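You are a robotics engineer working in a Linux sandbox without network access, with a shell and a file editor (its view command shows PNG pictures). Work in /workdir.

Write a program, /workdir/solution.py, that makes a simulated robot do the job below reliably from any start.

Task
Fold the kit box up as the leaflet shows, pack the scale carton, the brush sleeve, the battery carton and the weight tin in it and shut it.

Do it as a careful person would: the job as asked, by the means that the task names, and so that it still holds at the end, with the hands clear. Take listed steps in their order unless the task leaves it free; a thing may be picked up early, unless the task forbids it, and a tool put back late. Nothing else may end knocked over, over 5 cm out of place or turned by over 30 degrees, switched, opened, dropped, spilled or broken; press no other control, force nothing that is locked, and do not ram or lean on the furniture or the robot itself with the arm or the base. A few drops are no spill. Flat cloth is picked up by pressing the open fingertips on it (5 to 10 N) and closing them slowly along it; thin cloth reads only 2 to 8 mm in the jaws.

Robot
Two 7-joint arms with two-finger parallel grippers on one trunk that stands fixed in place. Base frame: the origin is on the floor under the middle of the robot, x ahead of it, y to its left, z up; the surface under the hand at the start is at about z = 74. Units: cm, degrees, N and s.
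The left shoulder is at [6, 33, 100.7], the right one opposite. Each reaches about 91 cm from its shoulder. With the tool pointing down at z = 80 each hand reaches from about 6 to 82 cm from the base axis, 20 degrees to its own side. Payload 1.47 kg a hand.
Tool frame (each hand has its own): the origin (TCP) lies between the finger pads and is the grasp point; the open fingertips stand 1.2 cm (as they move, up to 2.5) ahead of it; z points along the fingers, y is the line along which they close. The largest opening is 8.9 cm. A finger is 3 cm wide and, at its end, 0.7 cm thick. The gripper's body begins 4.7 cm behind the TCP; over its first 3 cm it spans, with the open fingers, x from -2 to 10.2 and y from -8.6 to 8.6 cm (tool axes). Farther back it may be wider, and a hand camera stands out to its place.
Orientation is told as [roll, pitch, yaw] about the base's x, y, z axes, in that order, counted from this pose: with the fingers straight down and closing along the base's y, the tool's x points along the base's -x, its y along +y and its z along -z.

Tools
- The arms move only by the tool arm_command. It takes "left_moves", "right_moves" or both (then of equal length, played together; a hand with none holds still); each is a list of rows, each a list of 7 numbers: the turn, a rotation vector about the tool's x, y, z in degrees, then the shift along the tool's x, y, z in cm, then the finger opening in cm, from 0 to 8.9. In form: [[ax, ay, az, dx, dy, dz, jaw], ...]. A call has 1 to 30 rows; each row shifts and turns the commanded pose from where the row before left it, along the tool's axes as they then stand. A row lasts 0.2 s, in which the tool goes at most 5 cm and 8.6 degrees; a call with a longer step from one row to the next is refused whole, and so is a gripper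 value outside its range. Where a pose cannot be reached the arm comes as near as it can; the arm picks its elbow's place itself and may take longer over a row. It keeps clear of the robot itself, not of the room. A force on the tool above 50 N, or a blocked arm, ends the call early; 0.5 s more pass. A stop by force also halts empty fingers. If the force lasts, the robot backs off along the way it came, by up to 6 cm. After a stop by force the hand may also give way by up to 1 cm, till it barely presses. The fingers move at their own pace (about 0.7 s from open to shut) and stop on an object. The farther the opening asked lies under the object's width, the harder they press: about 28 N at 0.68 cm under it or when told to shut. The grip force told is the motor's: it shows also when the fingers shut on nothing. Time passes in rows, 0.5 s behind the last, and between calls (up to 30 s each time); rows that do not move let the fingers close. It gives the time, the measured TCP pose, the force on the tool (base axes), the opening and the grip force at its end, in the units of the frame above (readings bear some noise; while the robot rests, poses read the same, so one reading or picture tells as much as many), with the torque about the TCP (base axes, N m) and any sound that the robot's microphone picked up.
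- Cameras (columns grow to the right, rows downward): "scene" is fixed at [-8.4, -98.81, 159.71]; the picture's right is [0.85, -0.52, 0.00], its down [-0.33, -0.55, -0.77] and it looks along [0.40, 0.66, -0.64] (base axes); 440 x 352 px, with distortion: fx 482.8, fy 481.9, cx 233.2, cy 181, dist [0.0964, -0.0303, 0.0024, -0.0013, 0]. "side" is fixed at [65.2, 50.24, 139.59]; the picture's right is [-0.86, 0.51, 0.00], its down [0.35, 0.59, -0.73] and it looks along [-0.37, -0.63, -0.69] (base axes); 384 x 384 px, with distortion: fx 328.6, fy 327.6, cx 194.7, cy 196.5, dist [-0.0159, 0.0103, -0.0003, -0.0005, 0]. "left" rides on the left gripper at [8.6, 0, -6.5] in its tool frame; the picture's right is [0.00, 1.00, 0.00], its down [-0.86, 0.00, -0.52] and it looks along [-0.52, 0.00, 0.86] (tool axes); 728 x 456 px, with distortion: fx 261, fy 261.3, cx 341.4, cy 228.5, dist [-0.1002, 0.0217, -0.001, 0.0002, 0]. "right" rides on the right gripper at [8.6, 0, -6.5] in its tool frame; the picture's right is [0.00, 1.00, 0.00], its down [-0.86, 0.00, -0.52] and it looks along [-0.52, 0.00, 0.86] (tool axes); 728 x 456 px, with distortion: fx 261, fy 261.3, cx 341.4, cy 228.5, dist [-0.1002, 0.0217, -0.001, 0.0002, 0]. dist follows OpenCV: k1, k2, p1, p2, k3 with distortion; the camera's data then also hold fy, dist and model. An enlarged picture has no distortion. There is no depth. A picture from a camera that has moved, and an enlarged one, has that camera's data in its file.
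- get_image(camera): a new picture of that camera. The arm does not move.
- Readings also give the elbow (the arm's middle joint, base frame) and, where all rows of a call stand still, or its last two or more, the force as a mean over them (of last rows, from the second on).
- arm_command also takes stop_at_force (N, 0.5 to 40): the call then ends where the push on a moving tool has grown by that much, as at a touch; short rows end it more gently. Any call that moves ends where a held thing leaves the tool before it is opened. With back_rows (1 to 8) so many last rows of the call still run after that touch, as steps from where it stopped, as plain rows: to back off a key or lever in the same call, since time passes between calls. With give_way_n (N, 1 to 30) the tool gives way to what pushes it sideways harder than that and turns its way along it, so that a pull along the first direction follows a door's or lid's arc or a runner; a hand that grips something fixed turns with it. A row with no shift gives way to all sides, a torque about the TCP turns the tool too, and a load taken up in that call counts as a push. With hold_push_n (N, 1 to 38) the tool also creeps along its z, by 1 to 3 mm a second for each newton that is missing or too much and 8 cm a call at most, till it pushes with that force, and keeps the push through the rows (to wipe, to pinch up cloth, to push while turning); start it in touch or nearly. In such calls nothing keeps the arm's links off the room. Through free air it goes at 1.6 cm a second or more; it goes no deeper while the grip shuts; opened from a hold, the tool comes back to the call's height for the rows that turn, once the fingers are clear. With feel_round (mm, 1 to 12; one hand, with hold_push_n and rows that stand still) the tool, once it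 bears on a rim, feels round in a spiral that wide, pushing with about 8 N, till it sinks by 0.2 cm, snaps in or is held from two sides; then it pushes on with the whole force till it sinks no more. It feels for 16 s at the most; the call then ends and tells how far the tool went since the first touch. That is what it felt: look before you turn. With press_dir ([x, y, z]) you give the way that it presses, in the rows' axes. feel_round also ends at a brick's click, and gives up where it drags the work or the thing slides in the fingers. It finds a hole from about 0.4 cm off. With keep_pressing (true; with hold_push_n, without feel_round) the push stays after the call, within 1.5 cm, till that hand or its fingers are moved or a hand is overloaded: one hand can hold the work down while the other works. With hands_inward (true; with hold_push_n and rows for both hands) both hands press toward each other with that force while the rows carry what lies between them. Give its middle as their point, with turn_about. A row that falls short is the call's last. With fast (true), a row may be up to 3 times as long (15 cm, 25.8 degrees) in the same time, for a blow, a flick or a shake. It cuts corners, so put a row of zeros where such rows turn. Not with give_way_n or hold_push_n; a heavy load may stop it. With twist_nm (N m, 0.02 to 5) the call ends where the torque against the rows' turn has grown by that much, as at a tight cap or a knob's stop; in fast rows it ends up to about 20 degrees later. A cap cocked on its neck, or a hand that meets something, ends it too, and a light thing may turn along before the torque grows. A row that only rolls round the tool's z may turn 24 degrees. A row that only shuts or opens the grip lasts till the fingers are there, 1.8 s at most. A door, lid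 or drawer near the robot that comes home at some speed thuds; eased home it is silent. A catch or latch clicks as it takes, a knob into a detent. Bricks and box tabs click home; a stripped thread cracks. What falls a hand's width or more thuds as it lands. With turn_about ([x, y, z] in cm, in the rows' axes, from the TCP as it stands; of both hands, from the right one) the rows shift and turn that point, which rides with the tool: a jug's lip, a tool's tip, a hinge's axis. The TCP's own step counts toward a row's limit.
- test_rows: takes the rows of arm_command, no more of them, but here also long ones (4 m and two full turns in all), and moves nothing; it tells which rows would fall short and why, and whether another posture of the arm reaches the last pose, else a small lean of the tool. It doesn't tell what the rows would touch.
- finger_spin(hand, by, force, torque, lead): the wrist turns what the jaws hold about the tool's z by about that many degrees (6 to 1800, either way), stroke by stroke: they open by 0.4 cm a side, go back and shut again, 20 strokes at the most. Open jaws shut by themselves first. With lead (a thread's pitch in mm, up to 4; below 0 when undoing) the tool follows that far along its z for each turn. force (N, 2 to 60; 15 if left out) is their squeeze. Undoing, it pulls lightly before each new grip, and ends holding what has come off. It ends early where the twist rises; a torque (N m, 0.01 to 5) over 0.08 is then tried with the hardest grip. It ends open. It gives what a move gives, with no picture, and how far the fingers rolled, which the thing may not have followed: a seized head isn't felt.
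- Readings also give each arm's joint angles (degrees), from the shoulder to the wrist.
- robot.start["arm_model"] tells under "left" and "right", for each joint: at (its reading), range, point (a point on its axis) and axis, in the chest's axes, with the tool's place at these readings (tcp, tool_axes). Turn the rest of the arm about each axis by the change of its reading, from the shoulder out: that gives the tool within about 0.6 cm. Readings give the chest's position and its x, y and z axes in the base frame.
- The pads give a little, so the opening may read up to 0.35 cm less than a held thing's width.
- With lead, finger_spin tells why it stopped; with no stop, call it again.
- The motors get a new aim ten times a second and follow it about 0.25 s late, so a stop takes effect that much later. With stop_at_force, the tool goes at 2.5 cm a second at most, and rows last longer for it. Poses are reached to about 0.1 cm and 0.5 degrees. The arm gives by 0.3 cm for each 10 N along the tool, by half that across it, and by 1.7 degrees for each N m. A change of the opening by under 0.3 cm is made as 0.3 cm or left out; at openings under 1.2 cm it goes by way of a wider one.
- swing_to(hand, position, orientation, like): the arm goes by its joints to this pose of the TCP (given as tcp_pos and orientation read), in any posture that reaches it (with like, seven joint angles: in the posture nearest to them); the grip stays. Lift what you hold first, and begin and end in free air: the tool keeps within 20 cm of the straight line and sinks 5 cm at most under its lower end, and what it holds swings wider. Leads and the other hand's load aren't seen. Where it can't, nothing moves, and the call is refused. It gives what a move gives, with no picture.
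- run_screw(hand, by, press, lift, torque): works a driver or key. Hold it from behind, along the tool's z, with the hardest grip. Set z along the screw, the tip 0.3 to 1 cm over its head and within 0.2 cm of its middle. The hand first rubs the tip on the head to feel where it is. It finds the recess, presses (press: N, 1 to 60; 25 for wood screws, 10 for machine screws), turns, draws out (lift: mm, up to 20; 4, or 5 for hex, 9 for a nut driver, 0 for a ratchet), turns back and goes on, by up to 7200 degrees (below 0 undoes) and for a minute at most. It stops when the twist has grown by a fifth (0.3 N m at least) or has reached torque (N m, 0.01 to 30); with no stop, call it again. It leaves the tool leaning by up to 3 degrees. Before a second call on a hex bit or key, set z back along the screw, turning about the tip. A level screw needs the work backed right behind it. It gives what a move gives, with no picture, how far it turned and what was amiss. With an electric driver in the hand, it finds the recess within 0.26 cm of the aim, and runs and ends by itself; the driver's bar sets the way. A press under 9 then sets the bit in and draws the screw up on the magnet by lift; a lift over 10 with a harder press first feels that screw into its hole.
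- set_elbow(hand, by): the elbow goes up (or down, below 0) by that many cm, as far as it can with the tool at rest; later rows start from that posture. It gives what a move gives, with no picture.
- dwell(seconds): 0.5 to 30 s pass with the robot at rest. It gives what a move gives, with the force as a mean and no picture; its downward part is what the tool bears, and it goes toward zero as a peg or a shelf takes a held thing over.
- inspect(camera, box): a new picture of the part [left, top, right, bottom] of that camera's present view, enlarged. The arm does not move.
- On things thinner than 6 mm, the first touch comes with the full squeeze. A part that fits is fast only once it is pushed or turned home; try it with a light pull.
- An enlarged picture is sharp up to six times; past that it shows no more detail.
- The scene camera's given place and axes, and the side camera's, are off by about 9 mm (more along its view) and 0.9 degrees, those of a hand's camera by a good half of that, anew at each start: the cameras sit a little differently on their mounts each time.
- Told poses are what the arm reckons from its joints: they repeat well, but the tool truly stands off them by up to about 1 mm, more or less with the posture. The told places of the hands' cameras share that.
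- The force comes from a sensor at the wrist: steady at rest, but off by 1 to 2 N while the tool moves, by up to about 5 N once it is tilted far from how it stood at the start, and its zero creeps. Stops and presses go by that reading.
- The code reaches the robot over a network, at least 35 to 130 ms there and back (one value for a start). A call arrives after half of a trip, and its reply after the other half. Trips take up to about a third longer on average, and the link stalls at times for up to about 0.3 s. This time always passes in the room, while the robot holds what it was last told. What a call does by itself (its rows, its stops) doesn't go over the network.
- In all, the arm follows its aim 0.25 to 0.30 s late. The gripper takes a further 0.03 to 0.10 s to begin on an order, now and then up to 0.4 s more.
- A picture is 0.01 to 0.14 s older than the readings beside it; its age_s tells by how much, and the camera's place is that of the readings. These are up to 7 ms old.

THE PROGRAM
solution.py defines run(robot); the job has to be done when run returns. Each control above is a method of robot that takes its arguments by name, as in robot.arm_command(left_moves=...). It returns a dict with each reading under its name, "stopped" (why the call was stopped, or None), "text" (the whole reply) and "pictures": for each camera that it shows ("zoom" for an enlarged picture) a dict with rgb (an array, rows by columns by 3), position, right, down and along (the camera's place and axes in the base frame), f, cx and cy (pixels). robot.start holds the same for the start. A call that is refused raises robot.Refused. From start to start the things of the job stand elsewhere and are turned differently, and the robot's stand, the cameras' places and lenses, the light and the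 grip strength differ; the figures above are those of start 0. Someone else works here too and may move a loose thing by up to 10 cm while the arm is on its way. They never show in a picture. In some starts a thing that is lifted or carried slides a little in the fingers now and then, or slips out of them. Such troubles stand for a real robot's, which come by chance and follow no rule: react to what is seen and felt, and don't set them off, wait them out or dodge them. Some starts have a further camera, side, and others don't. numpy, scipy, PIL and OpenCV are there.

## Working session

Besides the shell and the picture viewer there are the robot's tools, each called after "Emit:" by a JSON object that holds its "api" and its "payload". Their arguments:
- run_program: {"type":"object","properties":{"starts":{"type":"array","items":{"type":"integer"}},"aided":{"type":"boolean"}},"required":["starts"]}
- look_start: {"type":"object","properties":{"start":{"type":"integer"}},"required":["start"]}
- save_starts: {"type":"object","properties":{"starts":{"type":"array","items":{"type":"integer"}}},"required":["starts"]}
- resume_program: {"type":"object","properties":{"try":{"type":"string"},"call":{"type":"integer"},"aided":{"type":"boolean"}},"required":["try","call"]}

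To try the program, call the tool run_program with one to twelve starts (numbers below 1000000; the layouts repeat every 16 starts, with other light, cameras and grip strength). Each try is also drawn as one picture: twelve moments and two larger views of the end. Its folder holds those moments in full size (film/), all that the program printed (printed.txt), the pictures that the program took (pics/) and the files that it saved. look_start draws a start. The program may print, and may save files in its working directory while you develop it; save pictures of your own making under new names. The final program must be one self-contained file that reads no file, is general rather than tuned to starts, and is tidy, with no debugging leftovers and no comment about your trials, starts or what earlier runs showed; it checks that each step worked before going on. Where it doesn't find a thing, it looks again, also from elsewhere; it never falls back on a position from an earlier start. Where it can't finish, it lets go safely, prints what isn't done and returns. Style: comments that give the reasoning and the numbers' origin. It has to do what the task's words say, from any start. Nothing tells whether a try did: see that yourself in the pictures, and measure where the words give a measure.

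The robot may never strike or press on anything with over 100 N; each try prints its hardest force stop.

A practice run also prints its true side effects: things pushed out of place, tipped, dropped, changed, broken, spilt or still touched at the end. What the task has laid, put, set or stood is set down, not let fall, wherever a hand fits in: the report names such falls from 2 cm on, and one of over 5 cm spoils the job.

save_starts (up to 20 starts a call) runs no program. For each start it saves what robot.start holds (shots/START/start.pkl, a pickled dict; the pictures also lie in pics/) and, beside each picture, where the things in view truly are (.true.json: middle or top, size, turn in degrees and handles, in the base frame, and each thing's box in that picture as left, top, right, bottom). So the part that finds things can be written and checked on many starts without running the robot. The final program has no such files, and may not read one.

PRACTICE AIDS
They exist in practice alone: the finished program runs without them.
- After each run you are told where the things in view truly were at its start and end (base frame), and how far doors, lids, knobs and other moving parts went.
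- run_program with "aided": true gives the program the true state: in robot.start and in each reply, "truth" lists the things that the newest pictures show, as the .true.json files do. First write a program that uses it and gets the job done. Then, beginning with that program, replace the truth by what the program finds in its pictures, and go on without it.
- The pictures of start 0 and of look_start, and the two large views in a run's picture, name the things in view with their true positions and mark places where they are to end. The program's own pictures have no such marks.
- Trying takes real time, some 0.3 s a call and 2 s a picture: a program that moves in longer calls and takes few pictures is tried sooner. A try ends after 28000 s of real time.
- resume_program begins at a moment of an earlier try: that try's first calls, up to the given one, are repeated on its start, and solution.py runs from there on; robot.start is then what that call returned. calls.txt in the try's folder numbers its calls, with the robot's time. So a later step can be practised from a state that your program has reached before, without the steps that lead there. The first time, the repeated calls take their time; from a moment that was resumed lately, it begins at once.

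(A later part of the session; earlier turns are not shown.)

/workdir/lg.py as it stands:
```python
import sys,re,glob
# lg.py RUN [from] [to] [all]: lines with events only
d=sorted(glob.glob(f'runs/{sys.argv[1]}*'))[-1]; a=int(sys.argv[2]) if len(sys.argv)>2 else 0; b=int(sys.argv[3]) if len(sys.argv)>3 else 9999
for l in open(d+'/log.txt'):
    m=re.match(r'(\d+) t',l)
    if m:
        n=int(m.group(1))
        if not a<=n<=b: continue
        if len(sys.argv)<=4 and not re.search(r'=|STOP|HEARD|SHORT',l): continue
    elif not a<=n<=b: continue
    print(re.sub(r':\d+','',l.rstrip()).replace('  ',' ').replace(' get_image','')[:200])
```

```bash
cd /workdir && ls && wc -l src/*
```

```text
__pycache__
clear.py
cols.npy
dev.py
ed.py
exp
last.sh
lay.py
lg.py
lib.py
mk.sh
mk2.sh
mkres.py
mont.py
off.py
pics
rep.py
runs
shots
show.py
solution.py
src
src_059
src_060
src_foot.py
start0
t10.py
t11.py
t12.py
t13.py
t14.py
t15.py
t16.py
t17.py
t18.py
t19.py
t2.py
t20.py
t21.py
t3.py
t4.py
t5.py
t6.py
t7.py
t8.py
t9.py
t_flat.py
v
vis.py
   98 src/a_geom.py
  153 src/b_robot.py
   73 src/c_box.py
  236 src/d1_view.py
  118 src/d2_things.py
  102 src/d3_eyes.py
  484 src/e_steps.py
  153 src/f_pack.py
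 1417 total
```

```bash
cd /workdir && python3 lg.py 067 | head -200
```

```text
1 t933 look L(0.1 -2.9 22.0) F(0 -0 0) w6.24 fw=90 wt=80 iw=99 bw=35 lid=5 flap=71 nside=89 nwing=91 nbe=87 fside=89 fwing=89 fbe=86 box=41.9,-4.8,-2 scale=38.2,-5.1,75.3,-91,0 weight=34.4,18.9,75.8,-
 see 3 0.17 err -0.0,-0.1,-0.2
 thing brush sleeve -0.22 at 38.8,-5.7,74.3 102
4 t938 find_good L(1.9 21.0 22.0) F(0 -1 0) w8.88 nfe=90 ffe=90
6 t938 view brush=46.7,16.5,75.7,-106,0 battery=41.2,19.1,75.7,-106,0
 thing board 0.88 err -0.0,-0.0 1
 thing brush sleeve 0.64 err -0.1,-0.0 1
 thing brush sleeve 0.62 err -0.1,-0.0 1
14 t950 pick L(3.9 21.5 4.2) F(-0 -0 0) w2.16 brush=46.6,16.5,75.7,-106,0
15 t951 pick L(3.9 21.5 10.3) F(0 -0 -0) w2.16 brush=46.6,16.4,81.9,-106,0
16 t953 set_down L(2.3 4.0 10.3) F(-0 0 -0) w2.16 brush=44.3,-1,81.8,-92,0
17 t954 set_down L(2.2 4.0 10.4) F(0 -0 -0) w2.16 brush=44.3,-1,82,-92,0
 PRINT INJECT drop brush sleeve 4.0
18 t954 set_down L(2.3 4.0 10.4) F(0 -0 0) w3.13 brush=44.3,-1.4,78,-92,39
 PRINT Trying again: the brush sleeve is not in the hand
 see 27 0.18 err -0.0,-0.1,0.3
 thing brush sleeve 0.68 err 0.3,0.3 -4
 thing brush sleeve 0.19 err -3.4,-3.6 39
34 t974 pick L(2.7 3.9 3.6) F(-0 -0 0) w2.51 brush=44.5,-1.4,78,-95,39
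35 t974 pick L(2.7 3.9 3.6) F(-0 -0 0) w2.16 brush=44.7,-1.5,78,-96,39
36 t976 pick L(2.7 3.9 10.4) F(0 0 -0) w2.16 brush=44.7,-1.4,84.7,-96,39
37 t977 set_down L(2.0 -0.3 10.3) F(-1 -0 0) w2.16 brush=43.9,-5.6,84.7,-91,39
38 t978 set_down L(1.9 -0.4 10.3) F(-0 -0 -0) w2.16 brush=43.8,-5.7,84.7,-92,38
 see 39 0.22 err 0.1,0.0,0.4
 thing brush sleeve 0.27 err 0.2,-5.2 -19
40 t980 set_down L(1.9 -0.3 10.3) F(0 -0 0) w2.16 brush=43.8,-5.5,84.6,-92,38
41 t982 set_down L(1.8 -0.4 4.8) F(-0 -0 0) w2.16 brush=43.7,-5.6,79.2,-92,38
42 t985 set_down L(1.9 -0.4 3.5) F(0 0 0) w2.16 box=41.9,-4.9,-2 brush=43.8,-5.5,77.9,-92,36 STOP row 8 (left hand): touch
43 t986 set_down L(1.9 -0.4 3.5) F(0 -0 0) w2.81 brush=43.9,-4.7,75.1,-92,0
 see 47 0.18 err 0.0,-0.0,0.4
 thing brush sleeve 0.64 err -0.0,0.1 0
 see 50 0.18 err 0.0,-0.0,0.4
 thing battery carton 0.03 err -1.7,-26.8 16
 thing board 0.90 err -0.0,-0.0 1
 thing battery carton 0.66 err -0.2,-0.0 0
 thing battery carton 0.51 err -0.1,-0.1 1
61 t1008 pick L(-1.4 23.9 4.3) F(-0 -0 0) w2.4 battery=41.2,19,75.7,-106,0
62 t1010 pick L(-1.5 23.9 10.3) F(0 0 -0) w2.4 battery=41.2,19,81.9,-106,0
63 t1012 set_down L(-2.9 1.9 10.4) F(-0 -0 0) w2.4 battery=39.1,-2.9,81.9,179,0
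64 t1013 set_down L(-3.0 2.0 10.3) F(-0 -0 0) w2.4 battery=39.1,-2.8,81.9,179,0
 PRINT INJECT drop battery carton 2.0
65 t1014 set_down L(-3.0 2.1 10.3) F(-0 -0 0) w3.32 battery=39,-2.8,77.2,178,0
 PRINT Trying again: the battery carton is not in the hand
 see 74 0.19 err 0.1,0.0,0.4
 thing battery carton 0.91 err -0.5,-0.2 1
 thing battery carton 0.49 err -1.6,0.1 9
 PRINT Trying again: the battery carton has moved
 see 83 0.18 err -0.0,-0.1,0.3
 thing battery carton 0.92 err -0.4,-0.3 0
 thing battery carton 0.48 err -1.4,0.1 9
 PRINT Trying again: the battery carton has moved
 see 92 0.19 err -0.0,-0.0,0.3
 thing battery carton 0.92 err -0.4,-0.2 -0
 thing battery carton 0.47 err -1.6,0.1 10
 PRINT Trying again: the battery carton has moved
 see 101 0.18 err -0.0,0.0,0.2
 thing battery carton 0.92 err -0.4,-0.2 0
 thing battery carton 0.51 err -1.4,0.0 7
107 t1085 pick L(-4.3 1.9 4.7) F(-1 0 2) w4.81 STOP row 1 (left hand): touch
110 t1088 pick L(-4.3 1.9 5.0) F(-0 -0 0) w2.4 battery=39,-2.9,77.3,178,0
111 t1090 pick L(-4.3 2.0 10.2) F(0 -0 -1) w2.4 battery=39,-2.9,82.4,178,0
112 t1091 set_down L(5.9 -3.0 10.2) F(-0 -1 -0) w2.4 battery=49,-8.1,82.5,178,1
113 t1092 set_down L(5.8 -3.1 10.3) F(-0 -0 0) w2.4 battery=48.9,-8.3,82.5,178,1
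 see 114 0.22 err -0.1,-0.1,-0.2
 thing battery carton 0.72 err -0.8,0.1 -1
115 t1094 set_down L(5.3 -3.1 10.3) F(-0 0 0) w2.4 battery=48.3,-8.4,82.5,178,1
116 t1096 set_down L(5.3 -3.2 4.8) F(-0 -0 -0) w2.4 battery=48.2,-8.5,77,178,1
117 t1099 set_down L(5.3 -3.2 3.0) F(-0 0 0) w2.4 battery=48.2,-8.5,75.2,178,1 STOP row 11 (left hand): touch
118 t1100 set_down L(5.3 -3.2 3.0) F(-0 -0 0) w3.0 battery=48.2,-8.5,75.1,178,0
 see 122 0.19 err -0.0,0.0,0.6
 thing battery carton 0.51 err 0.1,-0.1 -1
 see 125 0.19 err 0.0,0.0,0.2
 thing weight tin 0.02 err 4.6,-26.3 18
 thing board 0.90 err -0.0,0.0 1
 thing weight tin 0.85 err -0.2,-0.1 18
 thing weight tin 0.57 err -0.0,-0.0 17
136 t1124 pick L(-8.4 23.5 4.1) F(-0 -0 0) w4.21 weight=34.3,18.9,75.9,-106,0
137 t1126 pick L(-8.4 23.5 10.2) F(-0 -0 -1) w4.21 weight=34.3,18.9,82,-106,0
138 t1129 set_down L(5.7 1.8 10.1) F(0 0 -1) w4.21 weight=47.8,-3.3,81.9,163,1
139 t1130 set_down L(5.7 1.9 10.1) F(0 -0 -1) w4.21 weight=47.8,-3.2,81.9,163,0
 see 140 0.23 err -0.1,-0.1,0.2
 thing weight tin 0.81 err -0.2,0.0 19
141 t1132 set_down L(5.9 1.9 10.1) F(-0 -1 -1) w4.21 weight=47.8,-3.3,81.9,163,0
142 t1134 set_down L(5.9 2.0 4.6) F(-0 -0 -1) w4.21 weight=47.8,-3.2,76.4,163,0
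143 t1137 set_down L(5.9 1.9 3.5) F(0 -1 0) w4.21 weight=47.9,-3.3,75.3,163,0 STOP row 8 (left hand): touch
144 t1138 set_down L(5.9 1.9 3.5) F(0 -0 0) w4.81 weight=47.9,-3.3,75.2,163,0
 see 148 0.18 err 0.0,-0.0,0.2
 thing weight tin 0.97 err -0.0,0.0 19
 see 151 0.16 err -0.0,-0.0,0.3
155 t1160 hold L(3.0 8.3 7.8) F(-8 2 20) w0.0 box=42,-4.9,-2 scale=38.2,-5.2,75.3,-91,0 brush=43.9,-4.8,75.1,-92,0 battery=48.3,-8.5,75.1,178,0
 see 159 0.17 err -0.0,0.0,-0.3
163 t1179 push_lid R(-3.5 -8.3 19.2) F(0 -1 1) w0.0 lid=11
165 t1183 swing_lid R(-3.5 -2.7 17.2) F(-0 -1 2) w0.0 lid=33 nbe=90
168 t1186 swing_lid L(3.1 13.0 8.4) F(-0 -1 0) w0.0 scale=38.2,-5.1,75.3,-92,0 battery=48.2,-8.5,75.1,178,0 weight=47.9,-3.3,75.2,162,0
169 t1190 swing_lid R(-3.5 0.8 11.9) F(0 -2 2) w0.0 lid=66 box=41.9,-4.8,-3 scale=38.2,-5,75.3,-92,0 brush=43.9,-4.7,75.1,-93,0 battery=48.2,-8.5,75.1,177,0
 PRINT INJECT block
 PRINT Trying again: the lid is blocked
170 t1191 shut L(3.1 13.5 11.3) F(-0 -1 0) w0.0 bw=90
172 t1193 shut R(-3.5 -0.7 14.5) F(0 -1 1) w0.0 bw=89 lid=52
173 t1194 shut R(-3.5 -0.7 22.0) F(0 -1 1) w0.0 lid=32 nbe=87
 see 179 0.18 err 0.0,0.1,0.4
 gap 90
 see 182 0.15 err -0.0,0.1,0.6
185 t1216 hold L(3.0 8.5 8.6) F(-0 -1 -0) w0.0 bw=46
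186 t1219 hold L(3.1 8.4 7.8) F(-8 1 20) w0.0 box=42,-4.8,-3
 see 190 0.11 err -0.2,0.0,-0.1
194 t1236 push_lid R(-3.5 -8.3 19.1) F(-0 -1 1) w0.0 lid=40
195 t1237 push_lid R(-3.4 -7.4 19.0) F(0 -0 1) w0.0 lid=41
196 t1240 swing_lid R(-3.4 -2.6 17.2) F(0 -1 1) w0.0 lid=49
198 t1242 swing_lid L(2.5 8.7 8.4) F(-1 -1 -0) w0.0 nbe=89
200 t1247 swing_lid R(-3.4 0.9 11.9) F(1 -0 2) w0.0 lid=66 nbe=90
201 t1250 swing_lid L(3.0 7.8 8.3) F(-0 1 -0) w0.0 flap=109 scale=38.3,-5,75.3,-93,0 brush=44,-4.7,75.1,-93,0 battery=48.2,-8.6,75.1,177,0 weight=48,-3.3,75.2,162,0
202 t1252 swing_lid R(-3.3 1.3 9.9) F(0 -3 5) w0.0 lid=78 flap=112 box=42,-4.9,-4 scale=38.3,-5.1,75.3,-93,0 brush=44,-4.8,75.1,-94,0 battery=48.2,-8.6,75.1,176,0 weight=48,-3.4,75.2,161,0
203 t1254 swing_lid L(3.0 12.1 8.3) F(-0 -0 -0) w0.0 bw=90 lid=79 flap=97
205 t1258 swing_lid R(-3.4 1.6 7.6) F(1 0 2) w0.0 lid=92 flap=88
206 t1268 swing_lid dwell nside=90
210 t1278 shut R(-3.9 -31.9 26.0) F(0 -1 0) w0.0 fside=90
 see 215 0.16 err 0.0,0.1,0.5
 gap -3
 see 238 0.16 err 0.0,0.1,0.4
 gap -3
242 t1338 stand_clear L(-6.0 32.5 28.0) F(-0 -1 -0) w8.88 fbe=90
```

```bash
cd /workdir && cat src/a_geom.py src/b_robot.py src/c_box.py
```

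```text
"""Fold the kit box, pack the four goods and shut it.

Units are cm, degrees and N. Most poses are given in the box's frame: its origin is on the table
under the middle of the box's floor, v points to the front wall (the robot's left once the blank
lies straight) and u to the far side wall (away from the robot).
"""
import re
from functools import partial

import cv2
import numpy as np
from scipy.ndimage import gaussian_filter1d
from scipy.optimize import least_squares, minimize
from scipy.spatial import ConvexHull
from scipy.spatial.transform import Rotation
from scipy.special import expit, softmax

TABLE = 74.0
CARD = 0.3
U, V, UP = np.eye(3)


class Failed(Exception):
    """A step did not work and cannot be put right."""


# ---------------------------------------------------------------------------------- geometry

def vec(*a):
    return np.array(a, float)


def norm(v):
    return np.linalg.norm(v, axis=-1)


def unit(v):
    return v / np.maximum(norm(v), 1e-9)[..., None]


def sin(a):
    return np.sin(np.radians(a))


def cos(a):
    return np.cos(np.radians(a))


def rot(axis, degrees):
    return Rotation.from_rotvec(unit(axis) * np.radians(degrees)).as_matrix()


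def heading(v):
    return np.degrees(np.arctan2(v[1], v[0]))


def rising(e, angle):
    """The level direction e, raised by an angle."""
    return e * cos(angle) + UP * sin(angle)


def sweep(start, end, step):
    """Evenly spaced values from start to end, both included."""
    return np.linspace(start, end, int(np.ceil(abs(end - start) / step)) + 1)


def tool(camera, lean_to=U, lean=0.0):
    """Tool axes: fingers down, camera on the given side, then the wrist leant toward lean_to."""
    return rot(np.cross(UP, lean_to), lean) @ np.stack([camera, np.cross(-UP, camera), -UP], 1)


def tip_ahead(jaw):
    """How far the fingertips stand ahead of the TCP: they swing on links 5.5 long."""
    return np.sqrt(5.5 ** 2 - (jaw / 2 - 0.9) ** 2) - 2.99


def tip_points(jaw, fingers=(-1, 1)):
    """Fingertips in tool axes: pads 3.2 x 0.6 with round corners, and a bar behind each."""
    z = tip_ahead(jaw)
    pads = [(s * (1.2 + 0.4 * sin(a)), f * (jaw / 2 + t), z - 0.4 + 0.4 * cos(a))
            for f in fingers for s in (-1, 1) for t in (0, 0.6) for a in (0, 22, 45, 68, 90)]
    return np.array(pads + [(s * 0.8, f * (jaw / 2 + 1.3), z - 0.8)
                            for f in fingers for s in (-1, 1)])


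def foremost(points, direction, softness=0.12):
    """Where a set of points first meets a plane that it moves toward; smooth as it turns."""
    depth = points @ direction
    weight = np.exp((depth - depth.max()) / softness)
    middle = weight @ points / weight.sum()
    return middle + direction * (depth.max() - middle @ direction)


def touching(point, normal, axes):
    """The pose in which the shut fingertips touch a surface at this point."""
    return point - foremost(tip_points(0) @ axes.T, -normal), axes, 0.0


# -------------------------------------------------------------------------------------- arms

class Link:
    """The robot, its latest readings and its two hands."""

    def __init__(self, robot):
        self.robot, self.reading, self.heard = robot, robot.start, ''
        self.left, self.right = Hand(self, 'left', 1), Hand(self, 'right', -1)

    def call(self, control, **arguments):
        try:
            reply = getattr(self.robot, control)(**arguments)
        except self.robot.Refused as error:
            raise Failed(f'the robot refuses a call: {error}') from error
        if 'left_tcp_pos' in reply:
            self.reading = reply
        self.heard += str(reply.get('heard') or '')
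        return reply

    def dwell(self, seconds):
        self.call('dwell', seconds=seconds)

    def play(self, paths, step=4.0, may_stop=False, **options):
        """Take hands through their lists of (position, axes, opening); tell what stopped them."""
        poses = {hand: [(*hand.aim, hand.jaw)] for hand in paths}
        for goals in zip(*paths.values()):
            legs = [(poses[hand], *poses[hand][-1], *goal) for hand, goal in zip(paths, goals)]
            turns = [Rotation.from_matrix(r0.T @ r1).as_rotvec() for _, _, r0, _, _, r1, _ in legs]
            longest = max(norm(p1 - p0) for _, p0, _, _, p1, _, _ in legs)
            count = max(1, int(np.ceil(max(longest / step, np.degrees(norm(turns).max()) / 8) - 1e-6)))
            for (out, p0, r0, j0, p1, _, j1), turn in zip(legs, turns):
                out += [(p0 + (p1 - p0) * t, r0 @ Rotation.from_rotvec(turn * t).as_matrix(),
                         j0 if j1 is None else j1) for t in np.arange(1, count + 1) / count]
        done, total = 0, len(next(iter(poses.values()))) - 1
        while done < total:
            end = min(done + 30, total)
            moves = {hand.name + '_moves': [
                [*map(float, Rotation.from_matrix(r0.T @ r1).as_rotvec(degrees=True)),
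                 *map(float, r0.T @ (p1 - p0)), float(jaw)]
                for (p0, r0, _), (p1, r1, jaw) in zip(poses[hand][done:end], poses[hand][done + 1:])]
                for hand in paths}
            reply = self.call('arm_command', **moves, **options)
            stopped = reply['stopped']
            short = [key for key in reply if 'out of reach' in key]
            for hand in paths:
                hand.aim, hand.jaw = poses[hand][end][:2], poses[hand][end][2]
                if stopped or short or 'hold_push_n' in options:
                    hand.aim = hand.pose
            if short:
                raise Failed(short[0])
            if stopped and 'left the tool' in stopped and not may_stop:
                # Card that slips off the empty fingers reads as a lost load: just go on.
                rest = done + int(re.search(r'row (\d+)', stopped).group(1))
                return self.play({hand: poses[hand][rest:] for hand in paths}, step, **options)
            if stopped and not (may_stop or 'stop_at_force' in options):
                raise Failed(stopped)
            if stopped:
                return stopped
            done = end
        return None


class Hand:
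    def __init__(self, link, name, side):
        self.link, self.name, self.side = link, name, side
        self.aim, self.jaw = self.pose, float(np.clip(self.width, 0, 8.9))
        self.mount = np.zeros(6)    # the camera's error: shift and turn in its own axes
        self.cast = np.zeros(3, np.float32)     # its colour cast, as logarithms
        self.pinning = 0    # the force with which it is to keep the box pinned

    @property
    def pose(self):
        reading = self.link.reading
        turn = Rotation.from_euler('xyz', reading[self.name + '_orientation'], degrees=True)
        return vec(*reading[self.name + '_tcp_pos']), turn.as_matrix() @ tool(-U)

    @property
    def force(self):
        return vec(*self.link.reading[self.name + '_force'])

    @property
    def width(self):
        return self.link.reading[self.name + '_grip_width']

    def follow(self, path, **options):
        return self.link.play({self: path}, **options)

    def move(self, position, axes=None, jaw=None, **options):
        return self.follow([(position, self.aim[1] if axes is None else axes, jaw)], **options)

    def shift(self, by, **options):
        return self.move(self.aim[0] + by, **options)

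    def grip(self, jaw):
        self.move(self.aim[0], jaw=jaw, may_stop=True)

    def pinch_card(self):
        """Shut the fingers; tell whether they hold one layer of card."""
        self.grip(0.0)
        if CARD / 2 < self.width < 2 * CARD:
            return True
        self.grip(4.0)
        return False

    def pushing(self, force, direction=-UP):
        """The options for a call that keeps up a push along a direction of the base frame."""
        return dict(hold_push_n=force, press_dir=[float(x) for x in self.aim[1].T @ direction])

    def press(self, force, rows, **options):
        """Press down where the hand stands."""
        return self.follow([(*self.aim, None)] * rows, **self.pushing(force), **options)

    def come_off(self, by):
        """Leave a contact. A push leaves the robot's aim off the tool, so take it up anew."""
        self.shift(by, may_stop=True)
        self.aim, self.pinning = self.pose, 0

    def withdraw(self):
        """Back out of whatever the hand was doing, and up over everything on the table."""
        self.come_off(self.aim[1][:, 2] * -3)
        self.come_off(UP * max(TABLE + 22 - self.aim[0][2], 0))

    def travel(self, position, axes, jaw=None):
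        """A move through free air. The last joint ends where the camera points at the shoulder,
        so the hand rolls the other way round."""
        def split(p, r):
            axis = np.cross(-UP, r[:, 2])
            lean = unit(axis) * np.arctan2(norm(axis), -r[2, 2])
            stop = heading(vec(6, 33 * self.side, 0) - p) % 360
            return lean, stop + (heading(Rotation.from_rotvec(-lean).apply(r[:, 0])) - stop) % 360

        start = self.aim[0]
        (lean0, roll0), (lean1, roll1) = split(*self.aim), split(position, axes)
        turn = abs(roll1 - roll0) + np.degrees(norm(lean1 - lean0))
        path = [(start + (position - start) * t,
                 Rotation.from_rotvec(lean0 + (lean1 - lean0) * t).as_matrix()
                 @ tool(rot(UP, roll0 + (roll1 - roll0) * t) @ U), jaw)
                for t in sweep(0, 1, 1 / max(1, norm(position - start) / 3.5, turn / 7.9))[1:]]
        self.follow(path)
        self.aim = self.pose    # small errors add up from call to call: free air shows them
        self.move(position, axes)

    def home(self):
        """Take up the plain posture, elbow over the shoulder, from which all later moves start."""
        try:
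            self.move(vec(40, self.aim[0][1], 106), jaw=8.9)
        except Failed:
            pass    # a joint at its end: the swing frees it
        self.link.call('swing_to', hand=self.name, position=[40, 33 * self.side, 104],
                       orientation=[0, 0, 180], like=[0, -25, 0, 128, 0, 77, 0])
        self.aim = self.pose


# ----------------------------------------------------------------------------- the box's model

def mirrored(*half):
    return [*half, *[(-u, v) for u, v in reversed(half)]]


# Each panel of the flat blank, measured from pictures: what it hangs on, and its outline, whose
# last and first corner are the ends of its crease.
PANELS = {
    'floor': (None, mirrored((9.65, -7.65), (9.65, 7.65))),
    'front wall': ('floor', mirrored((9.75, 7.65), (9.75, 12.98))),
    'wall top': ('front wall', mirrored((9.6, 12.98), (9.6, 13.67))),
    'inner wall': ('wall top', mirrored((9.3, 13.67), (9.05, 18.87))),
    'back wall': ('floor', mirrored((9.75, -7.63), (9.75, -12.93))),
    'lid': ('back wall', mirrored((9.15, -12.93), (9.15, -27.2))),
    'flap': ('lid', mirrored((8.5, -27.2), (7.4, -31.7))),
}
SIDES = {'near': -1, 'far': 1}
for where, s in SIDES.items():
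    PANELS[where + ' side'] = 'floor', [(s * 9.65, -7.33), (s * 15, -7.33), (s * 15, 7.33), (s * 9.65, 7.33)]
    PANELS[where + ' wing'] = 'lid', [(s * u, v) for u, v in (
        (9.15, -13.4), (11.3, -14.9), (12.75, -16.5), (13.5, -18.5), (13.5, -24.8), (9.15, -26.5))]
    for end, t in (('front', 1), ('back', -1)):
        PANELS[f'{where} {end} ear'] = where + ' side', [(s * u, t * v) for u, v in (
            (9.9, 7.33), (9.9, 13.25), (13.85, 13.25), (14.85, 11.3), (14.85, 7.33))]


def crease_of(name):
    """A point of a panel's crease, the direction in which the panel leaves it, and its length."""
    outline = np.array([(*corner, CARD / 2) for corner in PANELS[name][1]])
    middle, along = (outline[0] + outline[-1]) / 2, unit(outline[0] - outline[-1])
    out = np.cross(along, UP)
    out *= np.sign(out @ (outline.mean(0) - middle))
    return middle, out, ((outline - middle) @ out).max()


CREASES = {name: crease_of(name) for name in PANELS if name != 'floor'}


class Box:
    """Where the box stands (x, y, yaw) and how far each of its creases is folded."""

    def __init__(self, pose):
        self.pose = vec(*pose)
        self.angles = dict.fromkeys(CREASES, 0.0)

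    @property
    def axes(self):
        return rot(UP, self.pose[2])

    def at(self, *point):
        point = point[0] if len(point) == 1 else vec(*point)
        return vec(*self.pose[:2], TABLE) + point @ self.axes.T

    def local(self, point):
        return (point - self.at(0, 0, 0)) @ self.axes

    def put(self, position, axes, jaw=None):
        return self.at(position), self.axes @ axes, jaw

    def path(self, poses):
        return [self.put(*pose) for pose in poses]

    def folded(self, name, changed={}):
        """The turn and shift that take a panel from the flat blank to where it stands."""
        if name == 'floor':
            return np.eye(3), np.zeros(3)
        turn, shift = self.folded(PANELS[name][0], changed)
        point, out, _ = CREASES[name]
        own = rot(np.cross(out, UP), changed.get(name, self.angles[name]))
        return turn @ own, shift + turn @ (point - own @ point)
```

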